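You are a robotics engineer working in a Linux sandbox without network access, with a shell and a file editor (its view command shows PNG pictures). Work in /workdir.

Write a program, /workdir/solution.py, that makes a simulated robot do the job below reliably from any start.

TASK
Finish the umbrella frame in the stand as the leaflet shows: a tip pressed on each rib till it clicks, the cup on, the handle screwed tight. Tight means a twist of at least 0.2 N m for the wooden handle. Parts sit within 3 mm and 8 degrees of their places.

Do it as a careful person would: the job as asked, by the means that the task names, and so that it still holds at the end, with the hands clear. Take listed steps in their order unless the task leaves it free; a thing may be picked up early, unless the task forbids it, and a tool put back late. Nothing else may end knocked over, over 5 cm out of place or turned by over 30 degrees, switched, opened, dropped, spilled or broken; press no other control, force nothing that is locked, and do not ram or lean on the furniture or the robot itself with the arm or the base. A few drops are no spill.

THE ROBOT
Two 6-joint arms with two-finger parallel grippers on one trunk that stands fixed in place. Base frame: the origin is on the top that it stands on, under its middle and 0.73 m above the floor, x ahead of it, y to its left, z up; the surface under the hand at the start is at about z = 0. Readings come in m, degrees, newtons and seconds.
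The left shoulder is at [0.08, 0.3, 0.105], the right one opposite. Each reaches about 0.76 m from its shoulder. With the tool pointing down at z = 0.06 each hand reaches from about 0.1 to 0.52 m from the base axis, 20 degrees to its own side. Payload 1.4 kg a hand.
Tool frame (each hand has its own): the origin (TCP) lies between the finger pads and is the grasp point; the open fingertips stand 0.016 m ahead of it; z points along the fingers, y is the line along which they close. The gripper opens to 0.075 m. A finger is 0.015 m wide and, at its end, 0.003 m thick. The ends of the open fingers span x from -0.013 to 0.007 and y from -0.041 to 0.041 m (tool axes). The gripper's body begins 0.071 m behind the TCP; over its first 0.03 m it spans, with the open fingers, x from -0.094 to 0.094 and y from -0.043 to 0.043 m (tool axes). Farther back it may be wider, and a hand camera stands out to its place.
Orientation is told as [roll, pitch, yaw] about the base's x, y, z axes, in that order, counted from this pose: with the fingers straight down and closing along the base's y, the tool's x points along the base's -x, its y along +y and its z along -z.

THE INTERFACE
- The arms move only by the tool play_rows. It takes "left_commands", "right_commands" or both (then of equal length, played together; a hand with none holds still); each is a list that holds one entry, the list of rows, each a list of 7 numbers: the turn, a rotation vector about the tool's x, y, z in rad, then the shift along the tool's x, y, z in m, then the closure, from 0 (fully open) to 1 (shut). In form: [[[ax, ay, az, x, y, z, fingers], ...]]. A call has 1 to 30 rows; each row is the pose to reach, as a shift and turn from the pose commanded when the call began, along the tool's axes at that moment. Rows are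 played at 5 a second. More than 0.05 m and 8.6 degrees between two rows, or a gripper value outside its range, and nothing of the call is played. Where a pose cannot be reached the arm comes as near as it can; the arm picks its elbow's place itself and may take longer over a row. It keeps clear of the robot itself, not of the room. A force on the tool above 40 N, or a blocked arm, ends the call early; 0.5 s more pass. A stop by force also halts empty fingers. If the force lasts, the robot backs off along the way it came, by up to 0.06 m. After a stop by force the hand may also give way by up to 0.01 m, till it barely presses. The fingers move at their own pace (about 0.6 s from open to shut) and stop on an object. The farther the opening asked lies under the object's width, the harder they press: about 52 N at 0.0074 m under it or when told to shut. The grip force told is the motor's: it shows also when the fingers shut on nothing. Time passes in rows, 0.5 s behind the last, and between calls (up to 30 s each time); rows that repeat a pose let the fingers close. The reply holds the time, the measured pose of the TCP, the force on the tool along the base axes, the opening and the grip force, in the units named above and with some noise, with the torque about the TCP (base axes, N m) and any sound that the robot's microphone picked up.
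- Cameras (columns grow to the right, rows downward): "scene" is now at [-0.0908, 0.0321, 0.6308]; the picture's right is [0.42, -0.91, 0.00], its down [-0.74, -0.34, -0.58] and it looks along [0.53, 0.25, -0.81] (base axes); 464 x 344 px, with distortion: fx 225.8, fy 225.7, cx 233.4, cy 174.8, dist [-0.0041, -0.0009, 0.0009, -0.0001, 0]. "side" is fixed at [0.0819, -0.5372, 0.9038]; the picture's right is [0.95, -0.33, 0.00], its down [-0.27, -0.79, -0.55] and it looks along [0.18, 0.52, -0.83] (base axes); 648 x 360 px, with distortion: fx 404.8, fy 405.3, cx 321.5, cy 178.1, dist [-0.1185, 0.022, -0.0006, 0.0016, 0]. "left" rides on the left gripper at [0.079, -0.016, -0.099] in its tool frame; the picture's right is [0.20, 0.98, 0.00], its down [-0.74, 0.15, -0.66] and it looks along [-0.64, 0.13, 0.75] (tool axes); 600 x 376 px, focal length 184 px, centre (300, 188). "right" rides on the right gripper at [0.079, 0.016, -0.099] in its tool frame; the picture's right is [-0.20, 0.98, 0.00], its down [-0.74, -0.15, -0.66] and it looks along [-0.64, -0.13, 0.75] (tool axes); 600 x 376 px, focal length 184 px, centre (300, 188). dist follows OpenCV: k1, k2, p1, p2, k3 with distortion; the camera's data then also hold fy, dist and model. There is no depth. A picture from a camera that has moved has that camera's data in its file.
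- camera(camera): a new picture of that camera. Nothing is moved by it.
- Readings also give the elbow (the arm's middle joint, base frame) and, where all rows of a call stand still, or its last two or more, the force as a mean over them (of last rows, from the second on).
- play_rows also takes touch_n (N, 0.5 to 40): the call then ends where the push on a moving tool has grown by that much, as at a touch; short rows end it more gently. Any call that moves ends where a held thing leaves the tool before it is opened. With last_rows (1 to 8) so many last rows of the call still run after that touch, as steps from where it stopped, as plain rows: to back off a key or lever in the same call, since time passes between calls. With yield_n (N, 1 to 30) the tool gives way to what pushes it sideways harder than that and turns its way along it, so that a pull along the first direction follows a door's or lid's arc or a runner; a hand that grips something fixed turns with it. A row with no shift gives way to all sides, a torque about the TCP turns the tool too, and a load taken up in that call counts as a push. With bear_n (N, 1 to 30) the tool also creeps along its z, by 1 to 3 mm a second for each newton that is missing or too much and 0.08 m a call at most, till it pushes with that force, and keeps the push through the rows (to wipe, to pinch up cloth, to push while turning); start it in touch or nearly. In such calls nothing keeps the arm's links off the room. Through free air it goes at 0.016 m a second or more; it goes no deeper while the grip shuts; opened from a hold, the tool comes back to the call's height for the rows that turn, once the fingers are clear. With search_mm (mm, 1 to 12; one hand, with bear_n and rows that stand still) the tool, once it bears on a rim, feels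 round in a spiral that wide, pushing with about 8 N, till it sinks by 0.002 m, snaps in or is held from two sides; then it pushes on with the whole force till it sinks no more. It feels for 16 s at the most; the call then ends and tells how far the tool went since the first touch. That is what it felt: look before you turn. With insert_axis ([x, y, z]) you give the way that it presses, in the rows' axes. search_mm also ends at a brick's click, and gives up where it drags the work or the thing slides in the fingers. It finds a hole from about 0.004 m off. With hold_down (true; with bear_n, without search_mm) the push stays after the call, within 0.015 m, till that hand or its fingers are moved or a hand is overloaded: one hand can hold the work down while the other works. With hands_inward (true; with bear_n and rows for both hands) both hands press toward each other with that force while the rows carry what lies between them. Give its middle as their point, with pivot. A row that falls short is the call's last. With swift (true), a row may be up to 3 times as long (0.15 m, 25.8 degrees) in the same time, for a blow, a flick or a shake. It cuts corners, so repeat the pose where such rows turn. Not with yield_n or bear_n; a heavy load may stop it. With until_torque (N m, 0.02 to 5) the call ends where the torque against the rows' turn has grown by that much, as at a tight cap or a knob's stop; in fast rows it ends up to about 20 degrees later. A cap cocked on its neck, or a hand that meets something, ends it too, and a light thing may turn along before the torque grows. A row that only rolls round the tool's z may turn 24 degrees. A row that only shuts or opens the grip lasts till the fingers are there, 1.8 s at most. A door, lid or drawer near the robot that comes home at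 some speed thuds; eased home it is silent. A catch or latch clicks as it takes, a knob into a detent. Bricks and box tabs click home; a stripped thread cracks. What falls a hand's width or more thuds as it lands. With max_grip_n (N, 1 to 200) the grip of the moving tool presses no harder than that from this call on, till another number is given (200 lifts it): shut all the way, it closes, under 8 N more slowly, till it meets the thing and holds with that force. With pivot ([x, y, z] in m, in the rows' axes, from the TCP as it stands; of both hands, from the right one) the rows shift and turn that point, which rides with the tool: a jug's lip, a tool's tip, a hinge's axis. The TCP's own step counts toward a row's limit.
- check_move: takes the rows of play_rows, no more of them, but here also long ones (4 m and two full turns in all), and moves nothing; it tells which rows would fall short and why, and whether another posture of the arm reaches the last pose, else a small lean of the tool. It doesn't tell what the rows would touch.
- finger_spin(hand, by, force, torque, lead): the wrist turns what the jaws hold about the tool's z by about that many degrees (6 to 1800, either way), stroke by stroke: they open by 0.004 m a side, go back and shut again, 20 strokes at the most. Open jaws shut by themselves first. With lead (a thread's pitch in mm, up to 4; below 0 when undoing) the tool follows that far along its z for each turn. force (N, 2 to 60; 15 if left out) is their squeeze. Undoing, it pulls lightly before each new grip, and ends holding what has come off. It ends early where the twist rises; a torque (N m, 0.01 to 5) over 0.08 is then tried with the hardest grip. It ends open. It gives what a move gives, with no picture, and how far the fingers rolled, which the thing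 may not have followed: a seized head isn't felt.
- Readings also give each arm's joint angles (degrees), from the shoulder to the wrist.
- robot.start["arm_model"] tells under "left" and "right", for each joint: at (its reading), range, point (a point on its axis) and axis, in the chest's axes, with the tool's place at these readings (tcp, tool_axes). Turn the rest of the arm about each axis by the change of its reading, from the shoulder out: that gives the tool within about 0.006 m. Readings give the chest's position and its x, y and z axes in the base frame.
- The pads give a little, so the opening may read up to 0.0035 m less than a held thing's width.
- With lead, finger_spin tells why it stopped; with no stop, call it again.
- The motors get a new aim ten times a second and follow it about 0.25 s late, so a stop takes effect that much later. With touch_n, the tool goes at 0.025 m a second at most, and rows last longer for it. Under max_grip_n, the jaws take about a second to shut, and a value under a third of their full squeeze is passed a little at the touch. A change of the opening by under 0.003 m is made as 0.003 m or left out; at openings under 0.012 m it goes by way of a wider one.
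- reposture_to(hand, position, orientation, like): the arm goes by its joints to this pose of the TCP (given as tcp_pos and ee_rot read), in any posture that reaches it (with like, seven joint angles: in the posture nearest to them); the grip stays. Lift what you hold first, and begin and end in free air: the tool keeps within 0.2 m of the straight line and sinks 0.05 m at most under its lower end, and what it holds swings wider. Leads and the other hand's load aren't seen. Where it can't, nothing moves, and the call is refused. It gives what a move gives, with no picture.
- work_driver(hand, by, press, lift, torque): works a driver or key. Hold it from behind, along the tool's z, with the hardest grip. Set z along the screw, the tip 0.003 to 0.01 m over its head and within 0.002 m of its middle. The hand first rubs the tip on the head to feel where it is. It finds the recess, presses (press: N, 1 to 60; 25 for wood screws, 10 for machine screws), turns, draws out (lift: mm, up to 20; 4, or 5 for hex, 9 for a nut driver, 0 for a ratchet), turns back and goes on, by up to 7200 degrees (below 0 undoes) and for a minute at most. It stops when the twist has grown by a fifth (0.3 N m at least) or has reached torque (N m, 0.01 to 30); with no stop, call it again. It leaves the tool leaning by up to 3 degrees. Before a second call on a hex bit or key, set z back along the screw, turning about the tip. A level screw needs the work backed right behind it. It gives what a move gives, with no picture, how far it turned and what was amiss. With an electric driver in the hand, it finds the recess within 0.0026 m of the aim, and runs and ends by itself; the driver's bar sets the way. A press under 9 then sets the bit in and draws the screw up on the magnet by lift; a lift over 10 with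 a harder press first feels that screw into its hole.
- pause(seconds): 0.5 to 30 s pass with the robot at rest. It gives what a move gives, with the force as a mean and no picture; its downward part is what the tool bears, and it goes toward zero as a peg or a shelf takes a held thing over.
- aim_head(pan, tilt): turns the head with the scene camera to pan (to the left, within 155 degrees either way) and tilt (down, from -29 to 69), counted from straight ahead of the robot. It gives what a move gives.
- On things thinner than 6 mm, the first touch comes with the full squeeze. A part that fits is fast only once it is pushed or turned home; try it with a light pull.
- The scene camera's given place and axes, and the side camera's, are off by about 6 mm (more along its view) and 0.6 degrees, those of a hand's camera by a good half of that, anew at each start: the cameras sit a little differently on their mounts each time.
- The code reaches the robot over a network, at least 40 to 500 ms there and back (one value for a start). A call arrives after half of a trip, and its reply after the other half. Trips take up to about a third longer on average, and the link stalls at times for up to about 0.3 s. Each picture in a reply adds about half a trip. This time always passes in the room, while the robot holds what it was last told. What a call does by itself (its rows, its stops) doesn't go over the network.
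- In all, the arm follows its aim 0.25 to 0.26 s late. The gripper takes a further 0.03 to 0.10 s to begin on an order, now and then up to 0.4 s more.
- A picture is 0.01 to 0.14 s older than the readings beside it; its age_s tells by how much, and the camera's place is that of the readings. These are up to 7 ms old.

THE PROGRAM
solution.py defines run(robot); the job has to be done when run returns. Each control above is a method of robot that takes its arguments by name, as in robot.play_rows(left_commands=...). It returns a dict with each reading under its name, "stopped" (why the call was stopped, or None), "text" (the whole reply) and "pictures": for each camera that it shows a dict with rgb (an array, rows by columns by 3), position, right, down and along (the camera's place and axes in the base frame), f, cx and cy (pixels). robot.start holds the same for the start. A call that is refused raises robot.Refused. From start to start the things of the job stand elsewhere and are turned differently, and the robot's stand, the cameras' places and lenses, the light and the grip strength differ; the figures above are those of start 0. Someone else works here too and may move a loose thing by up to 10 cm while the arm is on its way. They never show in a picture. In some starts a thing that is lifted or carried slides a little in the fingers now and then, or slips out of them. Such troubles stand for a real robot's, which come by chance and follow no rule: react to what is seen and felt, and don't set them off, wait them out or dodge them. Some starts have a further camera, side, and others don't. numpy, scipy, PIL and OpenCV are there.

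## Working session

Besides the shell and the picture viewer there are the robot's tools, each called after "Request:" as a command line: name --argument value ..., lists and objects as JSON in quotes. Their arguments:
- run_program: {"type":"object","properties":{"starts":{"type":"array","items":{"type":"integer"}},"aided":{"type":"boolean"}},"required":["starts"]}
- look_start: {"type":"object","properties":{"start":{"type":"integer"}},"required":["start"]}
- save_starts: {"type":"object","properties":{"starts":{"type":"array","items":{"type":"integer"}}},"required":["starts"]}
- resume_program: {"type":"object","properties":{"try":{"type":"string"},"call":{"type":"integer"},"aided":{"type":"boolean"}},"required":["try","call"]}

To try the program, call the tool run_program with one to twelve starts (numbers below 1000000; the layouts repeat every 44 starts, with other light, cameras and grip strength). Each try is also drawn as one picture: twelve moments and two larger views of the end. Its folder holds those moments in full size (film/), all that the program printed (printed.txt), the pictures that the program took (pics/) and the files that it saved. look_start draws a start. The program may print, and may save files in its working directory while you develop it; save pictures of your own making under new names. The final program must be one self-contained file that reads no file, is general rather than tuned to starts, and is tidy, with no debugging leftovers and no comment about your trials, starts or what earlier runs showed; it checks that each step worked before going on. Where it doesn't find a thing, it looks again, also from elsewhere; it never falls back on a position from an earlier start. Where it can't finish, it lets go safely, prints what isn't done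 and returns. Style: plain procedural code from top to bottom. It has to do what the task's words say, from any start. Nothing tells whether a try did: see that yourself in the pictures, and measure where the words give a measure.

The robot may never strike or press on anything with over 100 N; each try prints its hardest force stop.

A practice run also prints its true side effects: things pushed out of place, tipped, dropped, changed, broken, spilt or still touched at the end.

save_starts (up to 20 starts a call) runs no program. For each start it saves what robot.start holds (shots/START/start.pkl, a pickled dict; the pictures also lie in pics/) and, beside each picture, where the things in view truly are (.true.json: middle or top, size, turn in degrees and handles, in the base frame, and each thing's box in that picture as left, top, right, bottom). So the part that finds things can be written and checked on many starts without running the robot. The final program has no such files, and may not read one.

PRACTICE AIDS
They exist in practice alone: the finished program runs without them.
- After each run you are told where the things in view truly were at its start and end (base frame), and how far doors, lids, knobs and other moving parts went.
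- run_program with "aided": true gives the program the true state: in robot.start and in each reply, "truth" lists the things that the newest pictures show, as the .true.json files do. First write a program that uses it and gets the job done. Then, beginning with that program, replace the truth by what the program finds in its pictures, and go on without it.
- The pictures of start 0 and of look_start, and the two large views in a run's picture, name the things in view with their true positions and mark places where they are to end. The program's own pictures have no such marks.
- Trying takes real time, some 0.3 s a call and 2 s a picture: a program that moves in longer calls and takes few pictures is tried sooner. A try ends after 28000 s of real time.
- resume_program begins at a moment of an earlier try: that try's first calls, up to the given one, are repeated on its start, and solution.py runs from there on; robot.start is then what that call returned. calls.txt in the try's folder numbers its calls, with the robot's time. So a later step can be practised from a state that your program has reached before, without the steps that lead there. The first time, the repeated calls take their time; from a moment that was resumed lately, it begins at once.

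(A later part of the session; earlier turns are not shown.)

```bash
cd /workdir && cat src/30_move.py src/40_see.py
```

```text
# ---------------------------------------------------------------- moving

WIDEST = 0.075
PARKED = np.radians([-55, -38, 85, 60, 90, 0])
WIGGLE = np.radians([1.6, 2.4, 2.8, 2.8, 2.4, 2.4])


def rows_to(side, poses):
    p0, R0 = ARM[side]["command"]
    closure = min(1.0, max(0.0, 1 - ARM[side]["opening"] / WIDEST))
    return {side + "_commands": [[[*map(float, rotvec(R0.T @ R)), *map(float, R0.T @ (p - p0)), closure] for p, R in poses]]}


def take(reply):
    LINK["reply"] = reply
    LINK["heard"] += str(reply.get("heard", "")) + " "
    note("move", reply)  #dbg
    if reply.get("heard"): log("   HEARD", reply["heard"])  #dbg


def anchor(side):
    """After a stop the commanded pose is known only roughly; this commands it anew in absolute terms."""
    if not ARM[side]["adrift"]:
        return
    p, R = ARM[side]["command"]
    turn = Rotation.from_matrix(R @ DOWN_POSE.T).as_euler("xyz", degrees=True)
    like = np.insert(np.degrees(ik(side, p, R)), 2, 0.0)
    try:
        reply = LINK["robot"].reposture_to(hand=side, position=[*map(float, p)], orientation=[*map(float, turn)], like=[*map(float, like)])
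    except LINK["robot"].Refused:
        log("   REFUSED anchor")  #dbg
        return
    ARM[side]["adrift"] = False
    take(reply)


def play(side, poses, **options):
    """Plays the poses as rows; tells whether they all were played."""
    for i in range(0, len(poses), 30):
        batch = poses[i:i + 30]
        reply = LINK["robot"].play_rows(**rows_to(side, batch), **options)
        ARM[side]["command"] = batch[-1]
        take(reply)
        if reply["stopped"] or "out of reach" in reply["text"]:
            log("   STOP", reply["stopped"], [l for l in reply["text"].split("\n") if "reach" in l])  #dbg
            for each in SIGN if reply["stopped"] else [side]:
                ARM[each].update(command=read_pose(each), adrift=True)
            return False
    return True


def reachable(side, poses, ahead=()):
    """Asks the robot whether it would play these poses and those ahead of them; None if the last is out of reach by any way."""
    poses = [*poses[::-math.ceil(len(poses) / (30 - len(ahead)))][::-1], *ahead]
    try:
        reply = LINK["robot"].check_move(**rows_to(side, poses))
    except LINK["robot"].Refused:
        log("   REFUSED check")  #dbg
        return False
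    note("check", reply)  #dbg
    if "fall short" in reply["text"]: log("   CHECK", len(poses), reply["text"][:250])  #dbg
    return None if "no clear posture" in reply["text"] else "fall short" not in reply["text"]


def joint_line(side, qa, qb, step=0.04, turn=8 * DEG):
    """Poses along a straight line in the joints, no farther apart than step and turn."""
    n = 1
    while True:
        poses = [fk(side, qa + (qb - qa) * k / n) for k in range(n + 1)]
        worst = max(max(norm(b[0] - a[0]) / step, norm(rotvec(a[1].T @ b[1])) / turn) for a, b in zip(poses, poses[1:]))
        if worst < 1:
            return poses[1:]
        n = max(n + 1, math.ceil(n * worst))


def through(side, points, **pace):
    """Poses from the present command through these joint values."""
    points = [commanded(side), *points]
    return [pose for qa, qb in zip(points, points[1:]) for pose in joint_line(side, qa, qb, **pace)]


def led(side, points):
    """The commands that take joints with friction through these values, which begin where they are."""
    return [q + np.tanh((qb - qa) / 0.002) * friction_lag(side, q) for qa, qb in zip(points, points[1:]) for q in (qa, qb)]


def find_way(side, start, goal, room, refused):
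    """Joint values to pass through on a short way that keeps clear of the room, or None."""
    arm = ARM[side]
    opening = max(arm["opening"], LINK["reply"][side + "_grip_width"])
    ends = [(fk(side, q)[0], clearance(side, q, opening, room, arm["held"])) for q in (start, goal)]

    def free(q):
        p = fk(side, q)[0]
        need = min(0.022, *(0.8 * gap - 0.002 + 0.15 * norm(p - end) for end, gap in ends))
        return clearance(side, q, opening, room, arm["held"]) >= need

    def open_between(qa, qb):
        n = 2 + int(norm((qb - qa) * weights) / 0.012)
        return all(free(qa + (qb - qa) * t) for t in RANDOM.permutation(np.arange(1, n) / n))

    weights = np.array([0.45, 0.4, 0.35, 0.25, 0.18, 0.13])
    nodes, verdicts = [start, goal], {(0, 1): False} if refused else {}
    for spread in (0, 0.15, 0.3, 0.5, 0.7):
        if spread:
            for _ in range(40):
                q = start + (goal - start) * RANDOM.choice([0, 1, RANDOM.random()], p=[0.3, 0.3, 0.4])
                q = q + spread * (RANDOM.normal(size=6) * [0.8, 0.7, 0.7, 0.7, 0.7, 0.7] + [0, -0.7, -0.3, 0, 0, 0])
                if slack(q) > min(2 * DEG, slack(start), slack(goal)) and free(q):
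                    nodes.append(q)
        cost = cdist(nodes * weights, nodes * weights) + 0.02
        for _ in range(60):
            for edge, is_open in verdicts.items():
                if not is_open:
                    cost[edge] = cost[edge[::-1]] = 0
            length, before = dijkstra(cost, indices=0, return_predecessors=True)
            if not np.isfinite(length[1]):
                break
            way = [1]
            while way[0]:
                way.insert(0, before[way[0]])
            for edge in map(tuple, map(sorted, zip(way, way[1:]))):
                if edge not in verdicts:
                    verdicts[edge] = open_between(nodes[edge[0]], nodes[edge[1]])
                if not verdicts[edge]:
                    break
            else:
                return [nodes[i] for i in way[1:]]
    return None


def travel(side, goal, opening=None, then=(), make_room=True):
    """Takes the arm to these joint values, clear of everything, if it can go on from there; tells whether it arrived."""
    arm, other = ARM[side], OTHER[side]
    opening = arm["opening"] if opening is None else opening
    blocked = min(apart(arm_balls(side, q, opening), arm_balls(other, joints_now(other), ARM[other]["opening"])) for q in (goal, *then)) < 0.03
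    anchor(side)
    arm["bias"] = np.zeros(6)
    for attempt in range(4):
        if (blocked or attempt == 1) and make_room:
            park(other)
        start, before, verdict = joints_now(side), arm["opening"], False
        arm["opening"] = opening
        way = find_way(side, start, goal, obstacles(arm=other), attempt > 1)
        if way:
            poses = through(side, led(side, [start] + way))
            verdict = reachable(side, poses, [fk(side, q) for q in (goal, *then)])
            if verdict:
                return play(side, poses + poses[-1:])
        else: log("   NO WAY", side, np.degrees(goal))  #dbg
        arm["opening"] = before
        if verdict is None and (attempt or not make_room or is_parked(other)):
            break
    return False


def slide(side, p, R, step=0.012):
    """Takes the tool along a straight line."""
    p0, R0 = tool(side)
    turn = rotvec(R @ R0.T)
    n = math.ceil(max(norm(p - p0) / step, norm(turn) / (5 * DEG), 1))
    line = [joints_for(side, p0 + (p - p0) * k / n, rot(turn * k / n) @ R0) for k in range(n + 1)]
    if any(q is None for q in line):
        return False
    points = led(side, line)[1::2]
    return play(side, through(side, points + points[-1:]))


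def settle(side, p, R, tolerance, tries=4):
    """Comes down on a pose again and again, each time aiming off by the last miss, as the joints stick."""
    goal = joints_for(side, p, R)
    lower = joints_for(side, p - UP * 0.005, R)
    if goal is None or lower is None:
        return False
    ways = np.where(np.abs(lower - goal) > 1e-4, np.sign(lower - goal), 1.0)
    anchor(side)
    for _ in range(tries):
        aim = goal + ways * friction_lag(side, goal) + ARM[side]["bias"]
        if not play(side, through(side, [aim - share * ways * WIGGLE for share in (1, 1, 0.5, 0.32, 0.2, 0.12, 0.06, 0.02, 0)], step=0.02)):
            return False
        miss = tool(side)[0] - p
        log("      settle", mm(miss), np.degrees(commanded(side) - joints_now(side)).round(1))  #dbg
        ARM[side]["bias"] = np.clip(ARM[side]["bias"] + 0.5 * (goal - joints_now(side)), -1.5 * DEG, 1.5 * DEG)
        if norm(miss[:2]) < tolerance and abs(miss[2]) < 0.002:
            break
    return True


def creep(side, shift, step=0.003):
    """Goes on by a small shift, keeping the lead that the command has over the joints."""
    p, R = tool(side)
    n = math.ceil(norm(shift) / step)
    line = [joints_for(side, p + shift * k / n, R) for k in range(n + 1)]
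    if any(q is None for q in line):
        return False
    points = [commanded(side) + q - line[0] for q in line[1:]]
    return play(side, through(side, points + points[-1:]))


def bearing(side, q, point, force, torque=0.0):
    """The command under which soft joints at q push down at a point of the tool and twist about the vertical."""
    return q + jacobian(side, q + ARM[side]["cal"][:6], point).T @ np.array([0, 0, -force, 0, 0, torque]) / STIFFNESS


def grip(side, opening, **options):
    """Opens or shuts the fingers where they are; tells how wide they end."""
    ARM[side]["opening"] = opening
    play(side, [ARM[side]["command"]] * 3, **options)
    return LINK["reply"][side + "_grip_width"]


def is_parked(side):
    return norm(PARKED - joints_now(side)) < 0.1


def park(side):
    """Takes an arm out to its own side, high above the table."""
    return is_parked(side) or travel(side, PARKED, make_room=False)


# ---------------------------------------------------------------- pictures and edges

STEPS = np.arange(-10, 10.01, 0.5)
# Straight edges of the open left hand in its tool frame, from one end to the other.
FINGER_EDGES = np.array([
    [7.4, -39.5, 10.7, 7.5, -43.5, -10.9], [7.1, -44.9, -16.0, 7.2, -60.4, -52.7], [7.4, -61.3, -55.0, 7.6, -61.5, -61.0],
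    [4.8, -60.7, -62.8, -38.0, -61.0, -62.6], [-14.8, -37.5, 7.6, -68.7, -42.0, -40.5], [7.2, 39.9, 9.5, 7.5, 43.6, -13.3],
    [7.5, 45.1, -18.1, 7.1, 57.2, -45.7], [6.1, 60.3, -51.7, 6.5, 60.0, -68.0], [-23.7, 40.1, 1.1, -60.8, 45.3, -27.5],
    [-5.1, -28.6, -68.6, -5.7, -0.6, -68.5], [5.4, 5.8, -63.3, 5.9, 14.8, -63.5], [3.2, 60.4, -69.9, -17.4, 57.7, -69.6]]) / 1000


def make_view(picture):
    """A picture with its camera: place p, axes R, focal lengths f and centre c."""
    u, _, vt = np.linalg.svd(np.array([picture["right"], picture["down"], picture["along"]], float).T)
    return dict(rgb=cv2.GaussianBlur(np.asarray(picture["rgb"], np.float32), (0, 0), 0.6), size=np.shape(picture["rgb"])[:2],
                p=np.array(picture["position"], float), R=u @ vt, f=np.array([picture["f"], picture.get("fy", picture["f"])], float),
                c=np.array([picture["cx"] - 0.5, picture["cy"] - 0.5]), dist=np.array(picture.get("dist", np.zeros(5)), float))


def project(view, points):
    X = (np.asarray(points, float) - view["p"]) @ view["R"]
    n = X[..., :2] / np.maximum(X[..., 2:], 1e-3)
    if view["dist"].any():
        k1, k2, p1, p2, k3 = view["dist"]
        x, y = n[..., 0], n[..., 1]
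        r2 = np.minimum(x * x + y * y, 2.5)
        g = 1 + r2 * (k1 + r2 * (k2 + r2 * k3))
        n = np.stack([x * g + 2 * p1 * x * y + p2 * (r2 + 2 * x * x), y * g + p1 * (r2 + 2 * y * y) + 2 * p2 * x * y], -1)
    return n * view["f"] + view["c"]


def ray(view, uv):
    n = (np.asarray(uv, float).reshape(-1, 2) - view["c"]) / view["f"]
    if view["dist"].any():
        n = cv2.undistortPoints(n[:, None], np.eye(3), view["dist"])[:, 0]
    d = np.c_[n, np.ones(len(n))] @ view["R"].T
    return (d / np.linalg.norm(d, axis=1, keepdims=True)).reshape(np.shape(uv)[:-1] + (3,))


def on_level(view, uv, z):
    d = ray(view, uv)
    return view["p"] + d * ((z - view["p"][2]) / np.minimum(d[..., 2:], -1e-3))


def sample(image, uv):
    flat = np.clip(uv, -1e4, 1e4).astype(np.float32).reshape(-1, 2)
    rows = np.pad(flat, ((0, -len(flat) % 256), (0, 0))).reshape(-1, 256, 2)
    values = cv2.remap(image, rows, None, cv2.INTER_LINEAR, borderMode=cv2.BORDER_REPLICATE)
    return values.reshape((-1,) + image.shape[2:])[:len(flat)].reshape(np.shape(uv)[:-1] + image.shape[2:])


def inside(view, uv, margin=3):
    h, w = view["size"]
    return (uv[..., 0] > margin) & (uv[..., 0] < w - 1 - margin) & (uv[..., 1] > margin) & (uv[..., 1] < h - 1 - margin)


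def moved(view, shift, turn=np.zeros(3)):
    return dict(view, p=view["p"] + shift, R=rot(turn) @ view["R"])


def normals(view, sites):
    """Where sites (point, tangent, half width) lie in the picture, and their normals there."""
    uv = project(view, sites[:, :3])
    t = project(view, sites[:, :3] + sites[:, 3:6] * 1e-4) - uv
    t /= np.linalg.norm(t, axis=1, keepdims=True) + 1e-12
    return uv, np.c_[-t[:, 1], t[:, 0]]


def measure(view, sites, sigma):
    """Finds the edge, or for a site with a width the dark line, next to each site: pixels, normals and weights."""
    uv, n = normals(view, sites)
    along = np.c_[n[:, 1], -n[:, 0]][:, None] * 0.7
    grid = uv[:, None] + STEPS[None, :, None] * n[:, None]
    profile = sum(sample(view["rgb"], grid + k * along) for k in (-1, 0, 1)) / 3
    response = np.zeros(profile.shape[:2])
    response[:, 1:-1] = np.sqrt(((profile[:, 2:] - profile[:, :-2]) ** 2).mean(2))
    for i in np.nonzero(sites[:, 6])[0]:
        w = int(np.clip(round(2 * sites[i, 6] * view["f"][0] / norm(sites[i, :3] - view["p"]) + 2), 3, 8))
        grey = profile[i].mean(1)
        left, right = grey[:-2 * w] - grey[w:-w], grey[2 * w:] - grey[w:-w]
        response[i] = np.pad(0.3 * (np.maximum(np.minimum(left, right), 0) + np.maximum((left + right) / 2, 0)), w)
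    peak = np.pad((response[:, 1:-1] >= response[:, 2:]) & (response[:, 1:-1] > response[:, :-2]), ((0, 0), (1, 1)))
    strength = response / (response + 6)
    score = peak * strength * np.exp(-0.5 * (STEPS / sigma) ** 2)
    i, k = np.arange(len(sites)), np.clip(score.argmax(1), 1, len(STEPS) - 2)
    a, b, c = response[i, k - 1], response[i, k], response[i, k + 1]
    offset = STEPS[k] + 0.25 * np.clip((a - c) / np.minimum(a - 2 * b + c, -1e-6), -1, 1)
    return uv + offset[:, None] * n, n, strength[i, k] ** 2 * (score[i, k] > 0.01) * inside(view, uv)


def edge_directions(view):
    gx, gy = (cv2.Sobel(view["rgb"], cv2.CV_32F, *order, ksize=3) / 8 for order in ((1, 0), (0, 1)))
    doubled = np.dstack([(gx * gx - gy * gy).mean(2), (2 * gx * gy).mean(2)])
    return cv2.GaussianBlur(doubled / ((gx * gx + gy * gy).mean(2) + 16)[..., None], (0, 0), 1.2)


def best_shift(view, directions, sites, reach):
    """The shift in pixels under which the sites best meet edges of their direction, and how well."""
    uv, n = normals(view, sites)
    seen = inside(view, uv, 0)
    padded = cv2.copyMakeBorder(directions, reach, reach, reach, reach, cv2.BORDER_CONSTANT)
    score = np.zeros((2 * reach + 1, 2 * reach + 1))
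    for (u, v), (nx, ny) in zip(np.round(uv[seen]).astype(int), n[seen]):
        score += padded[v:v + 2 * reach + 1, u:u + 2 * reach + 1] @ np.array([nx * nx - ny * ny, 2 * nx * ny])
    v, u = np.unravel_index(score.argmax(), score.shape)
    return np.array([u - reach, v - reach], float), score.max() / max(seen.sum(), 60)


def gradients(view, points, n):
    """How many pixels each point moves along its normal for a shift of a metre."""
    X = (points - view["p"]) @ view["R"]
    return np.c_[n, -(n * X[:, :2]).sum(1) / X[:, 2]] * view["f"][0] / X[:, 2:] @ view["R"].T


def fit_view(view, prior, sites_from, doubt, sigmas):
    """Moves a camera till known edges meet the picture's; doubt is how far the prior's place and axes may be off."""
    info = np.diag(np.repeat(doubt, 3) ** -2.0)
    for sigma in sigmas:
        sites = sites_from(view["p"])
        points = sites[:, :3]
        found, n, w = measure(view, sites, sigma)
        for _ in range(4):
            miss = ((found - project(view, points)) * n).sum(1)
            g = gradients(view, points, n)
            J = np.c_[-g, np.cross(g, points - view["p"])]
            weight = w / (1 + (miss / (0.35 * sigma)) ** 2) / 0.6 ** 2
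            back = np.r_[prior["p"] - view["p"], rotvec(prior["R"] @ view["R"].T)]
            view = moved(view, *np.linalg.solve(J.T * weight @ J + info, J.T @ (weight * miss) + info @ back).reshape(2, 3))
    return view, float((w * np.exp(-(miss / 0.5) ** 2)).sum() / max(inside(view, project(view, points)).sum(), 60))


def line_sites(a, b, n, half_width=0.0):
    return np.array([np.r_[a + t * (b - a), unit(b - a), half_width] for t in np.linspace(0, 1, n)])


def stand_sites(eye):
    """The stand's edges as an eye sees them; the eye and the sites count from the middle of its foot."""
    a = np.radians(np.arange(2.5, 360, 5))
    circle = np.c_[np.cos(a), np.sin(a), 0 * a, -np.sin(a), np.cos(a), 0 * a, 0 * a]
    toward = circle[:, :3] @ eye
    near, far = (RING_TOP, RING_BOTTOM) if eye[2] > RING_BOTTOM else (RING_BOTTOM, RING_TOP)
    sites = [circle[shown] * [r, r, 1, 1, 1, 1, 1] + [0, 0, z, 0, 0, 0, 0] for r, z, shown in (
        (RING_OUT, near, (toward < RING_OUT) | (toward > RING_OUT + 0.02)), (RING_OUT, far, toward > RING_OUT),
        (RING_IN, near, (toward > RING_IN) | (toward < RING_IN - 0.02)), (RING_IN, far, toward < RING_IN - 0.02),
        (FOOT_R, FOOT_H, toward < FOOT_R), (FOOT_R, 0.0, toward > FOOT_R))]
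    for k in range(8):
        foot = RIB_CIRCLE * heading(k * math.pi / 4)
        bare = SHAPES["tip"]["seat"] if k in WORLD["tipped"] else RIB_TOP
        sites.append(line_sites(foot + UP * (RING_TOP + 0.003), foot + UP * (bare - 0.003), 4 if k in WORLD["tipped"] else 7, RIB_R))
    posts = [(POST_CIRCLE * heading((k + 0.25) * math.pi / 2), POST_R, 0.025, RING_BOTTOM - 0.01, 10) for k in range(4)]
    for foot, r, low, high, n in posts + [(0 * UP, SHAFT_R, 0.17, 0.182, 3)] * (not WORLD["on stud"]):
        across = unit(np.cross(UP, eye - foot)) * r
        sites += [line_sites(foot + s * across + UP * low, foot + s * across + UP * high, n) for s in (-1, 1)]
    sites = np.vstack(sites)
    hidden = np.zeros(len(sites), bool)
    for z in (RING_TOP, RING_BOTTOM):
        t = (z - eye[2]) / (sites[:, 2] - eye[2] + 1e-9)
        r = np.hypot(*(eye[:2] + t[:, None] * (sites[:, :2] - eye[:2])).T)
        hidden |= (t > 0) & (t < 0.93) & (r > RING_IN - 0.002) & (r < RING_OUT + 0.002)
    return sites[~hidden]


def fit_to_stand(view, stand, doubt):
    """The view with its camera placed by the stand's edges, and how well they fit."""
    view = moved(view, -stand)
    sites, directions, aim = stand_sites(view["p"]), edge_directions(view), UP * 0.15 - view["p"]
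    reach = int(view["f"][0] * 2.2 * math.hypot(doubt[1], doubt[0] / norm(aim))) + 3
    guesses = []
    for nearer, roll in itertools.product((-1.2, 0, 1.2), (-1.4, 0, 1.4) if doubt[1] > 0.02 else (0,)):
        guess = moved(view, unit(aim) * nearer * doubt[0], unit(aim) * roll * doubt[1])
        shift, score = best_shift(guess, directions, sites, reach)
        uv = project(guess, UP * 0.15)
        guesses.append((score, moved(guess, 0, np.cross(ray(guess, uv + shift), ray(guess, uv)))))
    guesses.sort(key=lambda g: -g[0])
    view, score = max((fit_view(g, view, stand_sites, doubt, (3, 2, 2, 1.5, 1, 1)) for _, g in guesses[:3]), key=lambda f: f[1])
    return moved(view, stand), score


def fit_to_fingers(view, side):
    """Places a hand's camera, given in the tool frame, by the edges of the open fingers."""
    sites = np.vstack([line_sites(a, b, 8) for a, b in FINGER_EDGES.reshape(-1, 2, 3) * [1, SIGN[side], 1]])
    directions, n = cv2.GaussianBlur(edge_directions(view), (0, 0), 2.0), normals(view, sites)[1]
    shifts = np.array(list(itertools.product(np.arange(-0.014, 0.0141, 0.0014), repeat=3)))
    met = sample(directions, project(view, sites[:, :3] - shifts[:, None]))
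    scores = (met * np.c_[n[:, 0] ** 2 - n[:, 1] ** 2, 2 * n[:, 0] * n[:, 1]]).sum((1, 2))
    fits = [fit_view(moved(view, shifts[i]), view, lambda eye: sites, (0.004, 0.006), (4, 3, 2, 1.5, 1)) for i in np.argsort(-scores)[:3]]
    return max(fits, key=lambda f: f[1])


@functools.cache
def skin(kind):
    """Points and normals all over a part that stands at the origin: along its profile, then round its axis."""
    profile = np.array(SHAPES[kind]["profile"]) / 1000
    corners, rows = np.vstack([profile[0] * [1, 0], profile, profile[-1] * [1, 0]]), []
    for a, b in zip(corners, corners[1:]):
        (dh, dr), n = unit(b - a), 2 + int(16 * norm(b - a) / SHAPES[kind]["height"])
        rows += [[(r, 0, h), (dh, 0, -dr)] for h, r in np.linspace(a, b, n)]
    return np.stack([(np.array(rows) @ rz(a).T).reshape(-1, 6) for a in np.linspace(0, 2 * math.pi, 49)], 1)


def outline(eye, part):
    """Sites on the outline of a part and on the rims of the end that shows."""
    shape, axes, mesh = SHAPES[part["kind"]], turn_onto(UP, part["axis"]), skin(part["kind"])
    eye = (eye - part["base"]) @ axes
    facing, sites = ((eye - mesh[..., :3]) * mesh[..., 3:]).sum(2), []
    for a, b in ((np.s_[1:], np.s_[:-1]), (np.s_[:, 1:], np.s_[:, :-1])):
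        edge = facing[a] * facing[b] < 0
        t = (facing[a][edge] / (facing[a][edge] - facing[b][edge]))[:, None]
        points, normal = np.hsplit(mesh[a][edge] * (1 - t) + mesh[b][edge] * t, 2)
        sites.append(np.c_[points, np.cross(normal, eye - points)])
    turns = np.linspace(0, 2 * math.pi, 40)
    circle = np.c_[np.cos(turns), np.sin(turns), 0 * turns, -np.sin(turns), np.cos(turns), 0 * turns]
    sites = np.vstack(sites + [circle * r + [0, 0, h, 0, 0, 0] for h, r, way in shape["rims"] if way * unit(eye - UP * h)[2] > 0.25])
    sight = unit(eye - UP * shape["height"] / 2)
    cells = np.round(sites[:, :3] @ turn_onto(UP, sight)[:, :2] / (0.0015 if part["kind"] == "tip" else 0.003))
    before = sites[:, None, :3] + sight * np.linspace(0.1, 1, 8)[:, None] * shape["height"]
    depth = np.interp(before[..., 2], *np.transpose(shape["profile"]) / 1000, 0, 0) - np.hypot(before[..., 0], before[..., 1])
    sites, cells = sites[depth.max(1) < 0.0003], cells[depth.max(1) < 0.0003]
    points, tangents = np.hsplit(sites[np.unique(cells @ [1, 1000], return_index=True)[1]], 2)
    return np.c_[part["base"] + points @ axes.T, tangents / np.linalg.norm(tangents, axis=1, keepdims=True) @ axes.T, 0 * points[:, 0]]


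def fit_part(views, part, doubt, sigmas):
    """Fits a part's place and axis to its outline; doubt is how far its grip point may be off sideways and in height,
    and how far it may be tilted and turned."""
    about = SHAPES[part["kind"]]["grip"][0]
    point0, axis0 = point, axis = point_of(part, about), part["axis"]
    info = np.diag(np.repeat(doubt, (2, 1, 2, 1)) ** -2.0)
    for sigma in sigmas:
        found, turn = [], np.eye(3)
        for view in views:
            sites = outline(view["p"], dict(part, base=point - about * axis, axis=axis))
            pixels, n, w = measure(view, sites, sigma)
            shown = visible(view, sites[:, :3])
            found.append((view, sites[shown, :3] - point, pixels[shown], n[shown], w[shown]))
        for _ in range(4):
            H, b, scores = info + 1e8 * np.outer(*[np.r_[0, 0, 0, axis]] * 2), info @ np.r_[point0 - point, np.cross(axis, axis0)], []
            for view, arms, pixels, n, w in found:
                arms = arms @ turn.T
                miss = ((pixels - project(view, point + arms)) * n).sum(1)
                g = gradients(view, point + arms, n)
                J = np.c_[g, np.cross(arms, g)]
                weight = w / (1 + (miss / (0.4 * sigma)) ** 2) / 0.5 ** 2
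                H, b = H + J.T * weight @ J, b + J.T @ (weight * miss)
                scores.append(float((w * np.exp(-(miss / 0.6) ** 2)).sum() / max(len(w), 20)))
            step = np.linalg.solve(H, b)
            point, turn, axis = point + step[:3], rot(step[3:]) @ turn, rot(step[3:]) @ axis
    return dict(part, base=point - about * axis, axis=axis), scores


def track(views, poses, shifts, doubt):
    """The best fit of a part near any of these poses, shifted by any of these shifts, and how well each view shows it."""
    scores = np.zeros((len(poses), len(shifts)))
    for view in views:
        directions = edge_directions(view)
        for i, pose in enumerate(poses):
            sites = outline(view["p"], pose)
            n, shown = normals(view, sites)[1], visible(view, sites[:, :3])
            met = sample(directions, project(view, sites[:, :3] + shifts[:, None]))
            scores[i] += (met * np.c_[n[:, 0] ** 2 - n[:, 1] ** 2, 2 * n[:, 0] * n[:, 1]]).sum(2) @ shown / max(shown.sum(), 25)
            if pose["kind"] != "cup":
                scores[i] += 0.4 * seen_as(view, pose["kind"], part_balls(pose)[:, :3] + shifts[:, None]).mean(1)
    starts = [dict(poses[i], base=poses[i]["base"] + shifts[scores[i].argmax()]) for i in np.argsort(-scores.max(1))[:3]]
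    return max((fit_part(views, start, doubt, (2.5, 2, 1.5, 1, 1)) for start in starts), key=lambda fit: sum(fit[1]))
```

```bash
cd /workdir && cat src/45_look.py src/50_begin.py src/55_find.py src/58_survey.py
```

```text
# ---------------------------------------------------------------- taking pictures

def picture_from(camera):
    """A new view, with the arms as they stood for it."""
    reply = LINK["robot"].camera(camera=camera)
    note("picture " + camera, reply)  #dbg
    view = dict(make_view(reply["pictures"][camera]), camera=camera)
    view["arms"] = np.vstack([arm_balls(side, joints_now(side), 0.0)[FINGER_BALLS:] for side in SIGN])
    view["hands"] = {side: (*tool(side), LINK["reply"][side + "_grip_width"]) for side in SIGN}
    view["n"] = len(DBG["log"]) - 1; DBG["log"][-1].update(arms=view["arms"], hands=view["hands"])  #dbg
    return view


def find_mount(side):
    """Measures where a hand's camera sits, against its own fingers."""
    view, (p, R) = picture_from(side), read_pose(side)
    nominal = dict(view, p=R.T @ (view["p"] - p), R=R.T @ view["R"])
    fitted, score = fit_to_fingers(nominal, side)
    log("mount", side, mm(fitted["p"]), round(score, 2))  #dbg
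    if ARM[side]["mount"] is None or score > ARM[side]["mount"][2]:
        ARM[side].update(mount=(fitted["p"], fitted["R"], score), lens={key: view[key] for key in ("f", "c", "dist", "size")})
    return score > 0.42


def place_view(view, side, q):
    p, R = true_pose(side, q)
    view.update(p=p + R @ ARM[side]["mount"][0], R=R @ ARM[side]["mount"][1], side=side, q=q, tool=(p, R))
    DBG["log"][view["n"]].update(view=(view["p"], view["R"]), tool=(p, R), q=q)  #dbg
    return view


def look(side):
    """A picture from a hand, placed by the arm's joints."""
    return place_view(picture_from(side), side, joints_now(side))


def look_at_stand(side):
    """A picture from a hand, placed by the stand in it; None where the stand isn't made out."""
    view, known = look(side), len(ARM[side]["seen"])
    fitted, score = fit_to_stand(view, WORLD["stand"], (0.012, 0.06) if known == 0 else (0.005, 0.025) if known < 4 else (0.003, 0.012))
    R = fitted["R"] @ ARM[side]["mount"][1].T
    fitted["tool"] = (fitted["p"] - R @ ARM[side]["mount"][0], R)
    log("locate", side, round(score, 2), mm(fitted["tool"][0] - view["tool"][0]), np.round(np.degrees(rotvec(fitted["R"] @ view["R"].T)), 1))  #dbg
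    DBG["log"][view["n"]].update(view=(fitted["p"], fitted["R"]), tool=fitted["tool"], score=score)  #dbg
    return fitted if score > 0.22 else None


# ---------------------------------------------------------------- getting ready

def begin(robot):
    LINK.update(robot=robot, reply=robot.start, heard="")
    WORLD.update({"tipped": set(), "on stud": [], "parts": [], "boards": [], "refuted": [], "failed": [], "installs": {}, "table": {},
                  "doubt": np.array([0.012, 0.012, 0.002])})
    for side in SIGN:
        ARM[side] = dict(command=read_pose(side), adrift=True, bias=np.zeros(6), opening=WIDEST, cal=np.zeros(12), seen=[], held=None,
                         mount=None, first=ik(side, *read_pose(side)))
    note("start", robot.start)  #dbg


def raise_arm(side):
    """Draws a hand back and up from the table, measures its camera against the wall, and parks it."""
    spot = np.array([0.28, SIGN[side] * BASE_Y, 0.0])
    play(side, through(side, [ik(side, spot + UP * 0.2, tool_axes(0, 30 * DEG))]))
    for lean, height in ((50, 0.33), (70, 0.38), (35, 0.28)):
        q = ik(side, spot + UP * height, tool_axes(0, lean * DEG))
        play(side, through(side, [q, q]))
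        if find_mount(side):
            break
    play(side, through(side, [PARKED, PARKED]))


def find_stand(view):
    """Where the stand is, going by one picture, and how well its edges fit there."""
    directions, guesses = edge_directions(view), []
    for x, y in itertools.product(np.arange(0.15, 0.56, 0.08), np.arange(-0.28, 0.29, 0.08)):
        spot = np.array([x, y, 0.0])
        local = moved(view, -spot)
        shift, score = best_shift(local, directions, stand_sites(local["p"]), int(view["f"][0] * 0.05 / norm(local["p"])) + 2)
        guesses.append((score, spot + on_level(local, project(local, UP * 0.1) + shift, 0.1) * [1, 1, 0]))
    guesses.sort(key=lambda g: -g[0])
    fitted, score, spot = max(((*fit_to_stand(view, spot, (0.012, 0.012)), spot) for _, spot in guesses[:3]), key=lambda f: f[1])
    return on_level(view, project(fitted, spot + UP * 0.08), 0.08) * [1, 1, 0], score


def learn_from(view):
    ARM[view["side"]]["seen"].append((view["q"], *view["tool"]))
    calibrate(view["side"])


def calibrate_arm(side):
    """Looks at the stand from several poses and fits the arm's offsets to them; returns the views."""
    views, outward = [], yaw_of(WORLD["stand"] - arm_base(side))
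    for turn, lean, back, height in ((0, 35, 0.08, 0.26), (35, 35, 0.07, 0.25), (0, 25, 0.03, 0.245), (-35, 35, 0.07, 0.25),
                                     (0, 50, 0.12, 0.22), (20, 45, 0.05, 0.29), (-20, 45, 0.05, 0.29), (0, 40, 0.11, 0.28)):
        yaw = outward + turn * DEG
        q = joints_for(side, WORLD["stand"] - back * heading(yaw) + UP * height, tool_axes(yaw, lean * DEG))
        if len(views) < 5 and slack(q) > 0 and travel(side, q):
            view = look_at_stand(side)
            if view:
                learn_from(view)
                views.append(view)
    log("cal", side, np.round(np.degrees(ARM[side]["cal"][:6]), 1), mm(ARM[side]["cal"][6:]))  #dbg
    return views


def recentre(views):
    """Corrects the stand's place by what both arms say of it, and places the views anew."""
    shift = -np.mean([start_error(side, ARM[side]["cal"]) for side in SIGN], 0) * [1, 1, 0]
    WORLD.update(stand=WORLD["stand"] + shift, doubt=np.full(3, 0.002))
    for side, arm in ARM.items():
        arm["seen"] = [(q, p + shift, R) for q, p, R in arm["seen"]]
        calibrate(side)
    log("recentre", mm(shift), mm(WORLD["stand"]))  #dbg
    return [moved(view, shift) for view in views]


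# ---------------------------------------------------------------- finding things

COUNT = {"tip": 8, "cup": 1, "handle": 1}
LYING = [math.cos(rise) * heading(yaw) + math.sin(rise) * UP for rise in np.radians([3, -22, 22]) for yaw in np.arange(20) * math.pi / 10]
STANDING = [UP] + [math.cos(0.42) * UP + math.sin(0.42) * heading(yaw) for yaw in np.arange(8) * math.pi / 4]


def ramp(x, low, high):
    return np.clip((x - low) / (high - low), 0, 1)


def level_grid(low, high, step, z=0.0):
    x, y = np.meshgrid(np.arange(low[0], high[0], step), np.arange(low[1], high[1], step), indexing="ij")
    return np.dstack([x, y, np.full(x.shape, z)])


def behind_fingers(eye, points, p, R, width):
    eye, sight = (eye - p) @ R, (points - eye) @ R
    hidden = np.zeros(len(points), bool)
    for side, (beyond, end) in itertools.product((-1, 1), ((0.0012, 0.017), (0.005, 0.014), (0.012, -0.016), (0.022, -0.045))):
        t = (side * (width / 2 + beyond) - eye[1]) / (sight[:, 1] + 1e-9)
        x, z = eye[0] + t * sight[:, 0], eye[2] + t * sight[:, 2]
        hidden |= (t > 0) & (t < 1) & (x < 0.0085) & (z < end) & (z > -0.075) & (x > z - 0.025)
    return hidden


def visible(view, points):
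    """Which points are in the picture and not behind an arm, the frame or the leaflet."""
    eye, flat = view["p"], points.reshape(-1, 3)
    shaft = [(0, 0, z, 0.014) for z in np.arange(0.03, 0.15, 0.02)]
    balls = np.vstack([view["arms"], np.vstack([CAGE[:40], shaft]) + np.r_[WORLD["stand"], 0], frame_balls(view.get("target"))])
    balls = balls[np.linalg.norm(balls[:, :3] - eye, axis=1) > balls[:, 3] + 0.03].astype(np.float32)
    shown = inside(view, project(view, flat)) & ((flat - eye) @ view["R"][:, 2] > 0.02)
    sight, centres = (flat[shown] - eye).astype(np.float32), balls[:, :3] - eye.astype(np.float32)
    far = np.linalg.norm(sight, axis=1, keepdims=True)
    along = sight / far @ centres.T
    hidden = ((along > np.sqrt((centres ** 2).sum(1) - balls[:, 3] ** 2)) & (along < far)).any(1)
    for hand in view["hands"].values():
        hidden |= behind_fingers(eye, flat[shown], *hand)
    if "leaflet" in WORLD:
        planes = leaflet_solid()[:5]
        toward, outside = sight @ planes[:, :3].T, planes[:, :3] @ eye - planes[:, 3] - 0.004
        t = -outside / (toward + 1e-9)
        hidden |= np.where(toward < 0, t, 0).max(1) < np.where(toward > 0, t, 1).min(1).clip(max=1)
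    shown[shown] = ~hidden
    return shown.reshape(points.shape[:-1])


def colours(view):
    """How much each pixel looks like each thing, going by its colour against the table's."""
    if "colours" not in view:
        grid = level_grid((0.0, -0.45), (0.6, 0.55), 0.012)
        logs = np.log(view["rgb"] + 6)
        below = sample(logs, project(view, grid))[visible(view, grid)]
        if len(below) > 150:
            green = 2 * below[:, 1] - below[:, 0] - below[:, 2]
            WORLD["table"][view["camera"]] = np.median(below[np.abs(green - np.percentile(green, 75)) < 0.04], 0)
        logs = logs - WORLD["table"].get(view["camera"], np.log(np.float32([135, 149, 130])))
        red, blue, light = logs[..., 0] - logs[..., 1], logs[..., 2] - logs[..., 1], logs[..., 1]
        view["colours"] = dict(
            table=ramp(np.hypot(red, blue), 0.1, 0.05), board=ramp(np.hypot(red - 0.33, blue + 0.23), 0.19, 0.11),
            cup=ramp(np.hypot(red - 0.09, blue - 0.105), 0.09, 0.05) * ramp(light, -0.65, -0.35),
            tip=ramp(red + 0.6 * blue, 0.33, 0.62),
            handle=ramp(red, 0.12, 0.2) * ramp(red, 0.75, 0.55) * ramp(light, -0.1, -0.35) * ramp(red + 1.3 * blue, 0.04, 0.13))
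    return view["colours"]


def seen_as(view, kind, points):
    return sample(colours(view)[kind], project(view, points))


def find_wall(view):
    """How far ahead the table ends."""
    grid = level_grid(WORLD["stand"][:2] + 0.1, WORLD["stand"][:2] + (0.6, 0.35), 0.005)
    shown = visible(view, grid)
    table = ((seen_as(view, "table", grid) - 0.4) * shown).sum(1)
    return float(grid[np.cumsum(table).argmax(), 0, 0])


def find_leaflet(views, near, reach, step):
    """The leaflet's front left corner and the way it leans, and how well its lower edges show there."""
    corners = level_grid(near[:2] - reach, near[:2] + reach, step).reshape(-1, 1, 3)
    best = (-1.0, None)
    for yaw in np.radians(np.arange(-16, 16.1, 1)):
        along, rising = heading(yaw - math.pi / 2), heading(yaw) * math.sin(LEAFLET_LEAN) + UP * math.cos(LEAFLET_LEAN)
        edges = [(along * s, rising) for s in np.linspace(0.01, LEAFLET_WIDTH - 0.01, 14)]
        edges += [(along * s + rising * h, along * way) for h in (0.01, 0.03, 0.05) for s, way in ((0, 1), (LEAFLET_WIDTH, -1))]
        points, inward = np.array(edges).transpose(1, 0, 2)
        score = np.mean([sum(seen_as(view, "table", corners + points - d * inward) - seen_as(view, "table", corners + points + d * inward)
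                             for d in (0.004, 0.01)).mean(1) for view in views], 0) / 2
        best = max(best, (float(score.max()), (corners[score.argmax(), 0], float(yaw))), key=lambda b: b[0])
    return best[1], best[0]


def find_boards(views, low, high, step, boards):
    """Fits the boards (size, yaws to try, where it was last seen or None) to the wood that the views show."""
    grid = level_grid(low, high, step)
    wood, weight = np.zeros(grid.shape[:2], np.float32), np.full(grid.shape[:2], 0.3, np.float32)
    for view in views:
        shown = visible(view, grid[::2, ::2] + UP * 0.006).repeat(2, 0).repeat(2, 1)[:grid.shape[0], :grid.shape[1]]
        footprint = np.minimum(*(seen_as(view, "board", grid + UP * z) for z in (0.001, BOARD_TOP)))
        table = np.maximum(*(seen_as(view, "table", grid + UP * z) for z in (0.001, BOARD_TOP)))
        wood, weight = wood + shown * (footprint - table), weight + shown
    wood, found = (wood / weight).astype(np.float32), []
    for size, yaws, last in boards:
        half = int((math.hypot(*size) / 2 + 0.012) / step)
        around, best = level_grid((-half, -half), (half + 0.5, half + 0.5), 1)[..., :2] * step, (-1.0, None)
        for yaw in yaws:
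            out = (np.abs(around @ rz(yaw)[:2, :2]) - np.array(size) / 2).max(2)
            kernel = (np.clip(-out / step, -0.5, 0.5) * np.where(out > 0, out < 0.012, 0.25 + 0.75 * (out > -0.012))).astype(np.float32)
            score = cv2.filter2D(wood, -1, kernel / np.abs(kernel).sum(), borderType=cv2.BORDER_CONSTANT)
            if last:
                score = score - 60 * (((grid - last["centre"]) ** 2).sum(2) + (0.1 * (yaw - last["yaw"])) ** 2)
            centre = grid.reshape(-1, 3)[score.argmax()]
            best = max(best, (float(score.max()), dict(centre=centre, yaw=float(yaw), size=size)), key=lambda b: b[0])
        found.append(dict(best[1], score=best[0]))
        wood[(np.abs((grid - best[1]["centre"]) @ rz(best[1]["yaw"]))[..., :2] < np.array(size) / 2).all(2)] = 0
    return found


def skin_balls(kind, axis):
    """Balls about a part's middle that fill what shows in its own colour; the cup's wall mirrors the table."""
    if kind != "cup":
        return part_balls(dict(kind=kind, base=-axis * SHAPES[kind]["height"] / 2, axis=axis))
    return np.array([(*(turn_onto(UP, axis) @ (0.0135 * heading(a) + UP * 0.0075)), 0.0055) for a in np.arange(12) * math.pi / 6])


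def resting(kind, axis, middles):
    """The height of a part's middle where it rests with this axis on what is under it."""
    points = (skin(kind)[::2, ::4, :3].reshape(-1, 3) - UP * SHAPES[kind]["height"] / 2) @ turn_onto(UP, axis).T
    points = points[np.argsort(points[:, 2])]
    points = points[np.unique(np.round(points[:, :2] / SHAPES[kind]["height"] * 4) @ [1, 100], return_index=True)[1]]
    return (support_under(middles[:, None] + points) - points[:, 2]).max(1)


def match_part(views, images, kind, seed):
    """The poses near a seed in which a resting part's silhouette best covers its colour, the best first."""
    shape = SHAPES[kind]
    step = 0.0012 if kind == "tip" else 0.0022
    half, reach = int(shape["height"] * 0.5 / step + 8), 11
    half += 6 * (kind == "cup")
    middles = level_grid(seed[:2] - reach * step, seed[:2] + reach * step, step).reshape(-1, 3)
    axes = STANDING if kind == "cup" else [UP] + LYING[:None if support_under(seed + 0.04 * np.array(LYING[:20])).any() else 20]
    placed = [middles + np.outer(resting(kind, axis, middles), UP) for axis in axes]
    scores, weight = np.zeros((len(axes), len(middles))), 0.05
    for view, image in zip(views, images):
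        u = unit(np.cross(seed - view["p"], view["R"][:, 1]))
        frame = np.array([u, unit(np.cross(seed - view["p"], u))])
        size = half + 3 * reach
        plane = level_grid((-size, -size), (size + 0.5, size + 0.5), 1)[..., :2] * step
        shown = visible(view, (seed + plane @ frame)[::3, ::3]).repeat(3, 0).repeat(3, 1)[:2 * size + 1, :2 * size + 1]
        share = shown[size - half:size + half, size - half:size + half].mean()
        if share < 0.3:
            continue
        patch = sample(image, project(view, seed + plane @ frame))
        inner, trust = plane[3 * reach:-3 * reach, 3 * reach:-3 * reach], min(1.0, 0.25 / norm(seed - view["p"]))
        weight += trust * share
        for i, axis in enumerate(axes):
            balls = skin_balls(kind, axis)
            out = (np.linalg.norm(inner[:, :, None] - balls[:, :3] @ frame.T, axis=3) - balls[:, 3]).min(2)
            within, rim = ramp(out, step / 2, -step / 2), ramp(out, -step / 2, step / 2) * (out < 3.5 * step)
            response = cv2.filter2D(patch * shown, -1, within / within.sum()) - cv2.filter2D(patch, -1, rim / rim.sum())
            scores[i] += trust * sample(response, ((placed[i] - seed) @ frame.T / step + size)[:, ::-1])
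    poses = []
    for axis, points, score in zip(axes, placed, scores / weight):
        score = score - 0.3 * np.abs(points[:, 2] - points[:, 2].min()) - 0.04 * (0.1 < abs(axis[2]) < 0.95)
        poses.append(dict(kind=kind, base=points[score.argmax()] - axis * shape["height"] / 2, axis=axis, score=float(score.max())))
    return sorted(poses, key=lambda pose: -pose["score"])


def find_parts(views, kind, low, high, most):
    """The parts of one kind that the views show within a rectangle of the table, each as a list of likely poses."""
    images = [colours(view)[kind].copy() for view in views]
    step, size = (0.003, 0.003) if kind == "tip" else (0.005, 0.008)
    grid = level_grid(low, high, step)
    grid[..., 2] = support_under(grid) + {"tip": 0.006, "cup": 0.016, "handle": 0.015}[kind]
    pixels = [project(view, grid) for view in views]
    shown = [visible(view, grid[::2, ::2]).repeat(2, 0).repeat(2, 1)[:grid.shape[0], :grid.shape[1]] for view in views]
    untried, found = (grid[..., 0] < WORLD["wall"] - 0.02), []
    for _ in range(most + 4):
        evidence = sum(s * sample(image, uv) for s, image, uv in zip(shown, images, pixels)) / (sum(shown) + 0.2)
        evidence = cv2.GaussianBlur(evidence.astype(np.float32), (0, 0), size / step) * untried
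        if evidence.max() < 0.12:
            break
        seed = grid.reshape(-1, 3)[evidence.argmax()]
        poses = match_part(views, images, kind, seed)
        untried &= np.linalg.norm(grid - seed, axis=2) > 2.5 * size
        if poses[0]["score"] > {"tip": 0.14, "cup": 0.25, "handle": 0.25}[kind]:
            found.append(poses)
            for view, image in zip(views, images):
                for ball in skin_balls(kind, poses[0]["axis"]) + np.r_[middle_of(poses[0]), 0]:
                    radius = (ball[3] + 0.003) * view["f"][0] / max((ball[:3] - view["p"]) @ view["R"][:, 2], 0.03)
                    cv2.circle(image, tuple(np.clip(project(view, ball[:3]), -1e4, 1e4).round().astype(int)), int(radius + 1.5), 0, -1)
    return sorted(found, key=lambda poses: -poses[0]["score"])[:most]


def refine(views, poses):
    """The best of a part's likely poses once their outlines are fitted to close views, one view after the other."""
    fits = []
    for part in (poses[0], next((pose for pose in poses if pose["axis"] @ poses[0]["axis"] < -0.8), poses[1])):
        tilt, scores = 0.2 if 0.1 < abs(part["axis"][2]) < 0.95 else 0.02, []
        for view, doubt in zip(views, (0.005, 0.002)):
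            part, score = fit_part([view], part, (doubt, 0.001, tilt, 0.2), (4, 3, 2, 1.5, 1, 1))
            scores += score
        fits.append((np.mean(scores) + part["score"], {**part, "fit": scores[-1], "seen by": views[-1]["camera"]}))
    log("      refine", poses[0]["kind"], [(round(p["score"], 2), round(s - p["score"], 2)) for s, p in fits])  #dbg
    return max(fits, key=lambda fit: fit[0])[1]


# ---------------------------------------------------------------- keeping track of things

def update_parts(views, low, high, close):
    """Puts what the views show within a rectangle of the table in place of what was known there."""
    def within(part):
        return (low < middle_of(part)[:2]).all() and (middle_of(part)[:2] < high).all()

    for kind in COUNT:
        loose = COUNT[kind] - (len(WORLD["tipped"]) if kind == "tip" else kind in WORLD["on stud"])
        loose -= sum(arm["held"] is not None and arm["held"]["kind"] == kind for arm in ARM.values())
        known = [part for part in WORLD["parts"] if part["kind"] == kind]
        found = [refine(views, poses) if close else poses[0] for poses in find_parts(views, kind, low, high, loose)] if loose else []
        found = [part for part in found if part["score"] > 0.5 or all(norm(middle_of(part) - spot) > 0.02 for spot in WORLD["refuted"])]
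        unseen = [part for part in known if all(norm(middle_of(part) - middle_of(new)) > 0.015 for new in found)
                  and not (within(part) and visible(views[-1], part_balls(part)[:, :3] + UP * 0.005).mean() > 0.7 and close)]
        kept = sorted(found + [dict(part, score=part["score"] * 0.97) for part in unseen], key=lambda part: -part["score"])[:loose]
        WORLD["parts"] = [part for part in WORLD["parts"] if part["kind"] != kind] + kept


def survey(views):
    """Finds the boards and the loose parts on the whole table."""
    low, high = np.array([-0.05, -0.55]), np.array([WORLD["wall"], 0.6])
    WORLD["boards"] = find_boards(views, low, high, 0.003, [(size, np.radians(np.arange(-90, 90, 2)), None) for size in BOARD_SIZES])
    update_parts(views, low, high, close=False)
    for b in WORLD["boards"]: log("board", mm(b["centre"]), round(b["yaw"] / DEG), round(b["score"], 2))  #dbg
    for p in WORLD["parts"]: log("  part", show(p))  #dbg


def overview(pan=0, tilt=55):
    """A picture from the head, placed by the stand."""
    take(LINK["robot"].aim_head(pan=pan, tilt=tilt))
    view = picture_from("scene")
    fitted, score = fit_to_stand(view, WORLD["stand"], (0.007, 0.011))
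    return fitted if score > 0.15 else view


def inspect(views, spot):
    """Renews what is known of the things near a spot from close views."""
    update_parts(views, spot[:2] - 0.075, spot[:2] + 0.075, close=True)
    for i, board in enumerate(WORLD["boards"]):
        if (np.abs((spot - board["centre"]) @ rz(board["yaw"]))[:2] - np.array(board["size"]) / 2).max() < 0.04:
            tried = (board["size"], board["yaw"] + np.radians(np.arange(-5, 5.1, 1)), board)
            WORLD["boards"][i] = find_boards(views, board["centre"][:2] - 0.14, board["centre"][:2] + 0.14, 0.0015, [tried])[0]
            log("   board moved", mm(WORLD["boards"][i]["centre"] - board["centre"]), round((WORLD["boards"][i]["yaw"] - board["yaw"]) / DEG))  #dbg


def view_of(side, spot):
    """A picture of a spot on the table from above, or None where this hand can't get there."""
    room, found = obstacles(), []
    for turn, lean, height, short in itertools.product((0, -0.6, 0.6, -1.2, 1.2), (-0.4, 0, 0.4), (0.1, 0.16, 0.24), (0.0, 0.08, 0.16)):
        yaw = yaw_of(spot - arm_base(side)) + turn
        q = joints_for(side, spot - short * heading(yaw) + UP * height, tool_axes(yaw, lean))
        if comfort(side, q, WIDEST, room) >= 1:
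            p, R = true_pose(side, q)
            sight = spot - p - R @ ARM[side]["mount"][0]
            if angle_between(sight, R @ ARM[side]["mount"][1][:, 2]) < 32 * DEG:
                found.append((norm(sight) + 0.2 * angle_between(sight, -UP) + 0.04 * RANDOM.random(), q))
    for _, q in sorted(found, key=lambda f: f[0])[:2]:
        if travel(side, q, WIDEST):
            return look(side)
    return None


def search(kind, near=None):
    """Looks for a part that isn't where it was: near a spot, from the head, and last with the hands all over the table."""
    def found():
        return any(part["kind"] == kind and part["score"] > 0.2 for part in WORLD["parts"])

    log("SEARCH", kind, near)  #dbg
    for side in SIGN:
        park(side)
    views = [overview()]
    if near is not None:
        views += filter(None, [view_of("left" if near[1] > 0 else "right", near * [1, 1, 0])])
    survey(views)
    spots = [WORLD["stand"] + (x, y, 0) for x, y in ((0, 0.09), (0, -0.09), (0.17, 0.12), (0.1, -0.2))]
    spots += [np.array([x, y, 0.0]) for x, y in ((0.13, 0.14), (0.13, -0.14), (0.2, 0.36), (0.2, -0.36), (0.45, 0.38), (0.42, -0.38))]
    for spot in spots:
        if found():
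            break
        view = view_of("left" if spot[1] > WORLD["stand"][1] else "right", spot)
        if view:
            update_parts([view], spot[:2] - 0.2, spot[:2] + 0.2, close=False)
    return found()


def get_ready():
    """Finds the stand, the room and the parts, and calibrates both arms; tells whether that worked."""
    for side in SIGN:
        raise_arm(side)
    for pan, tilt in ((0, 55), (12, 50), (-12, 60), (0, 40)):
        take(LINK["robot"].aim_head(pan=pan, tilt=tilt))
        scene = picture_from("scene")
        WORLD["stand"], score = find_stand(scene)
        log("stand", mm(WORLD["stand"]), score, truth("frame stand", WORLD["stand"]))  #dbg
        if score > 0.15:
            break
    else:
        return False
    WORLD["wall"] = find_wall(scene) - 0.005
    WORLD["leaflet"] = find_leaflet([scene], WORLD["stand"] + (0.13, -0.05, 0), 0.12, 0.005)[0]
    views = []
    for side in SIGN:
        views += calibrate_arm(side)
        park(side)
    if min(len(arm["seen"]) for arm in ARM.values()) < 2:
        return False
    views = recentre(views)
    scene = overview()
    WORLD["wall"] = find_wall(scene) - 0.005
    WORLD["leaflet"] = find_leaflet([scene], WORLD["leaflet"][0], 0.03, 0.002)[0]
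    survey([scene] + views)
    return True
```

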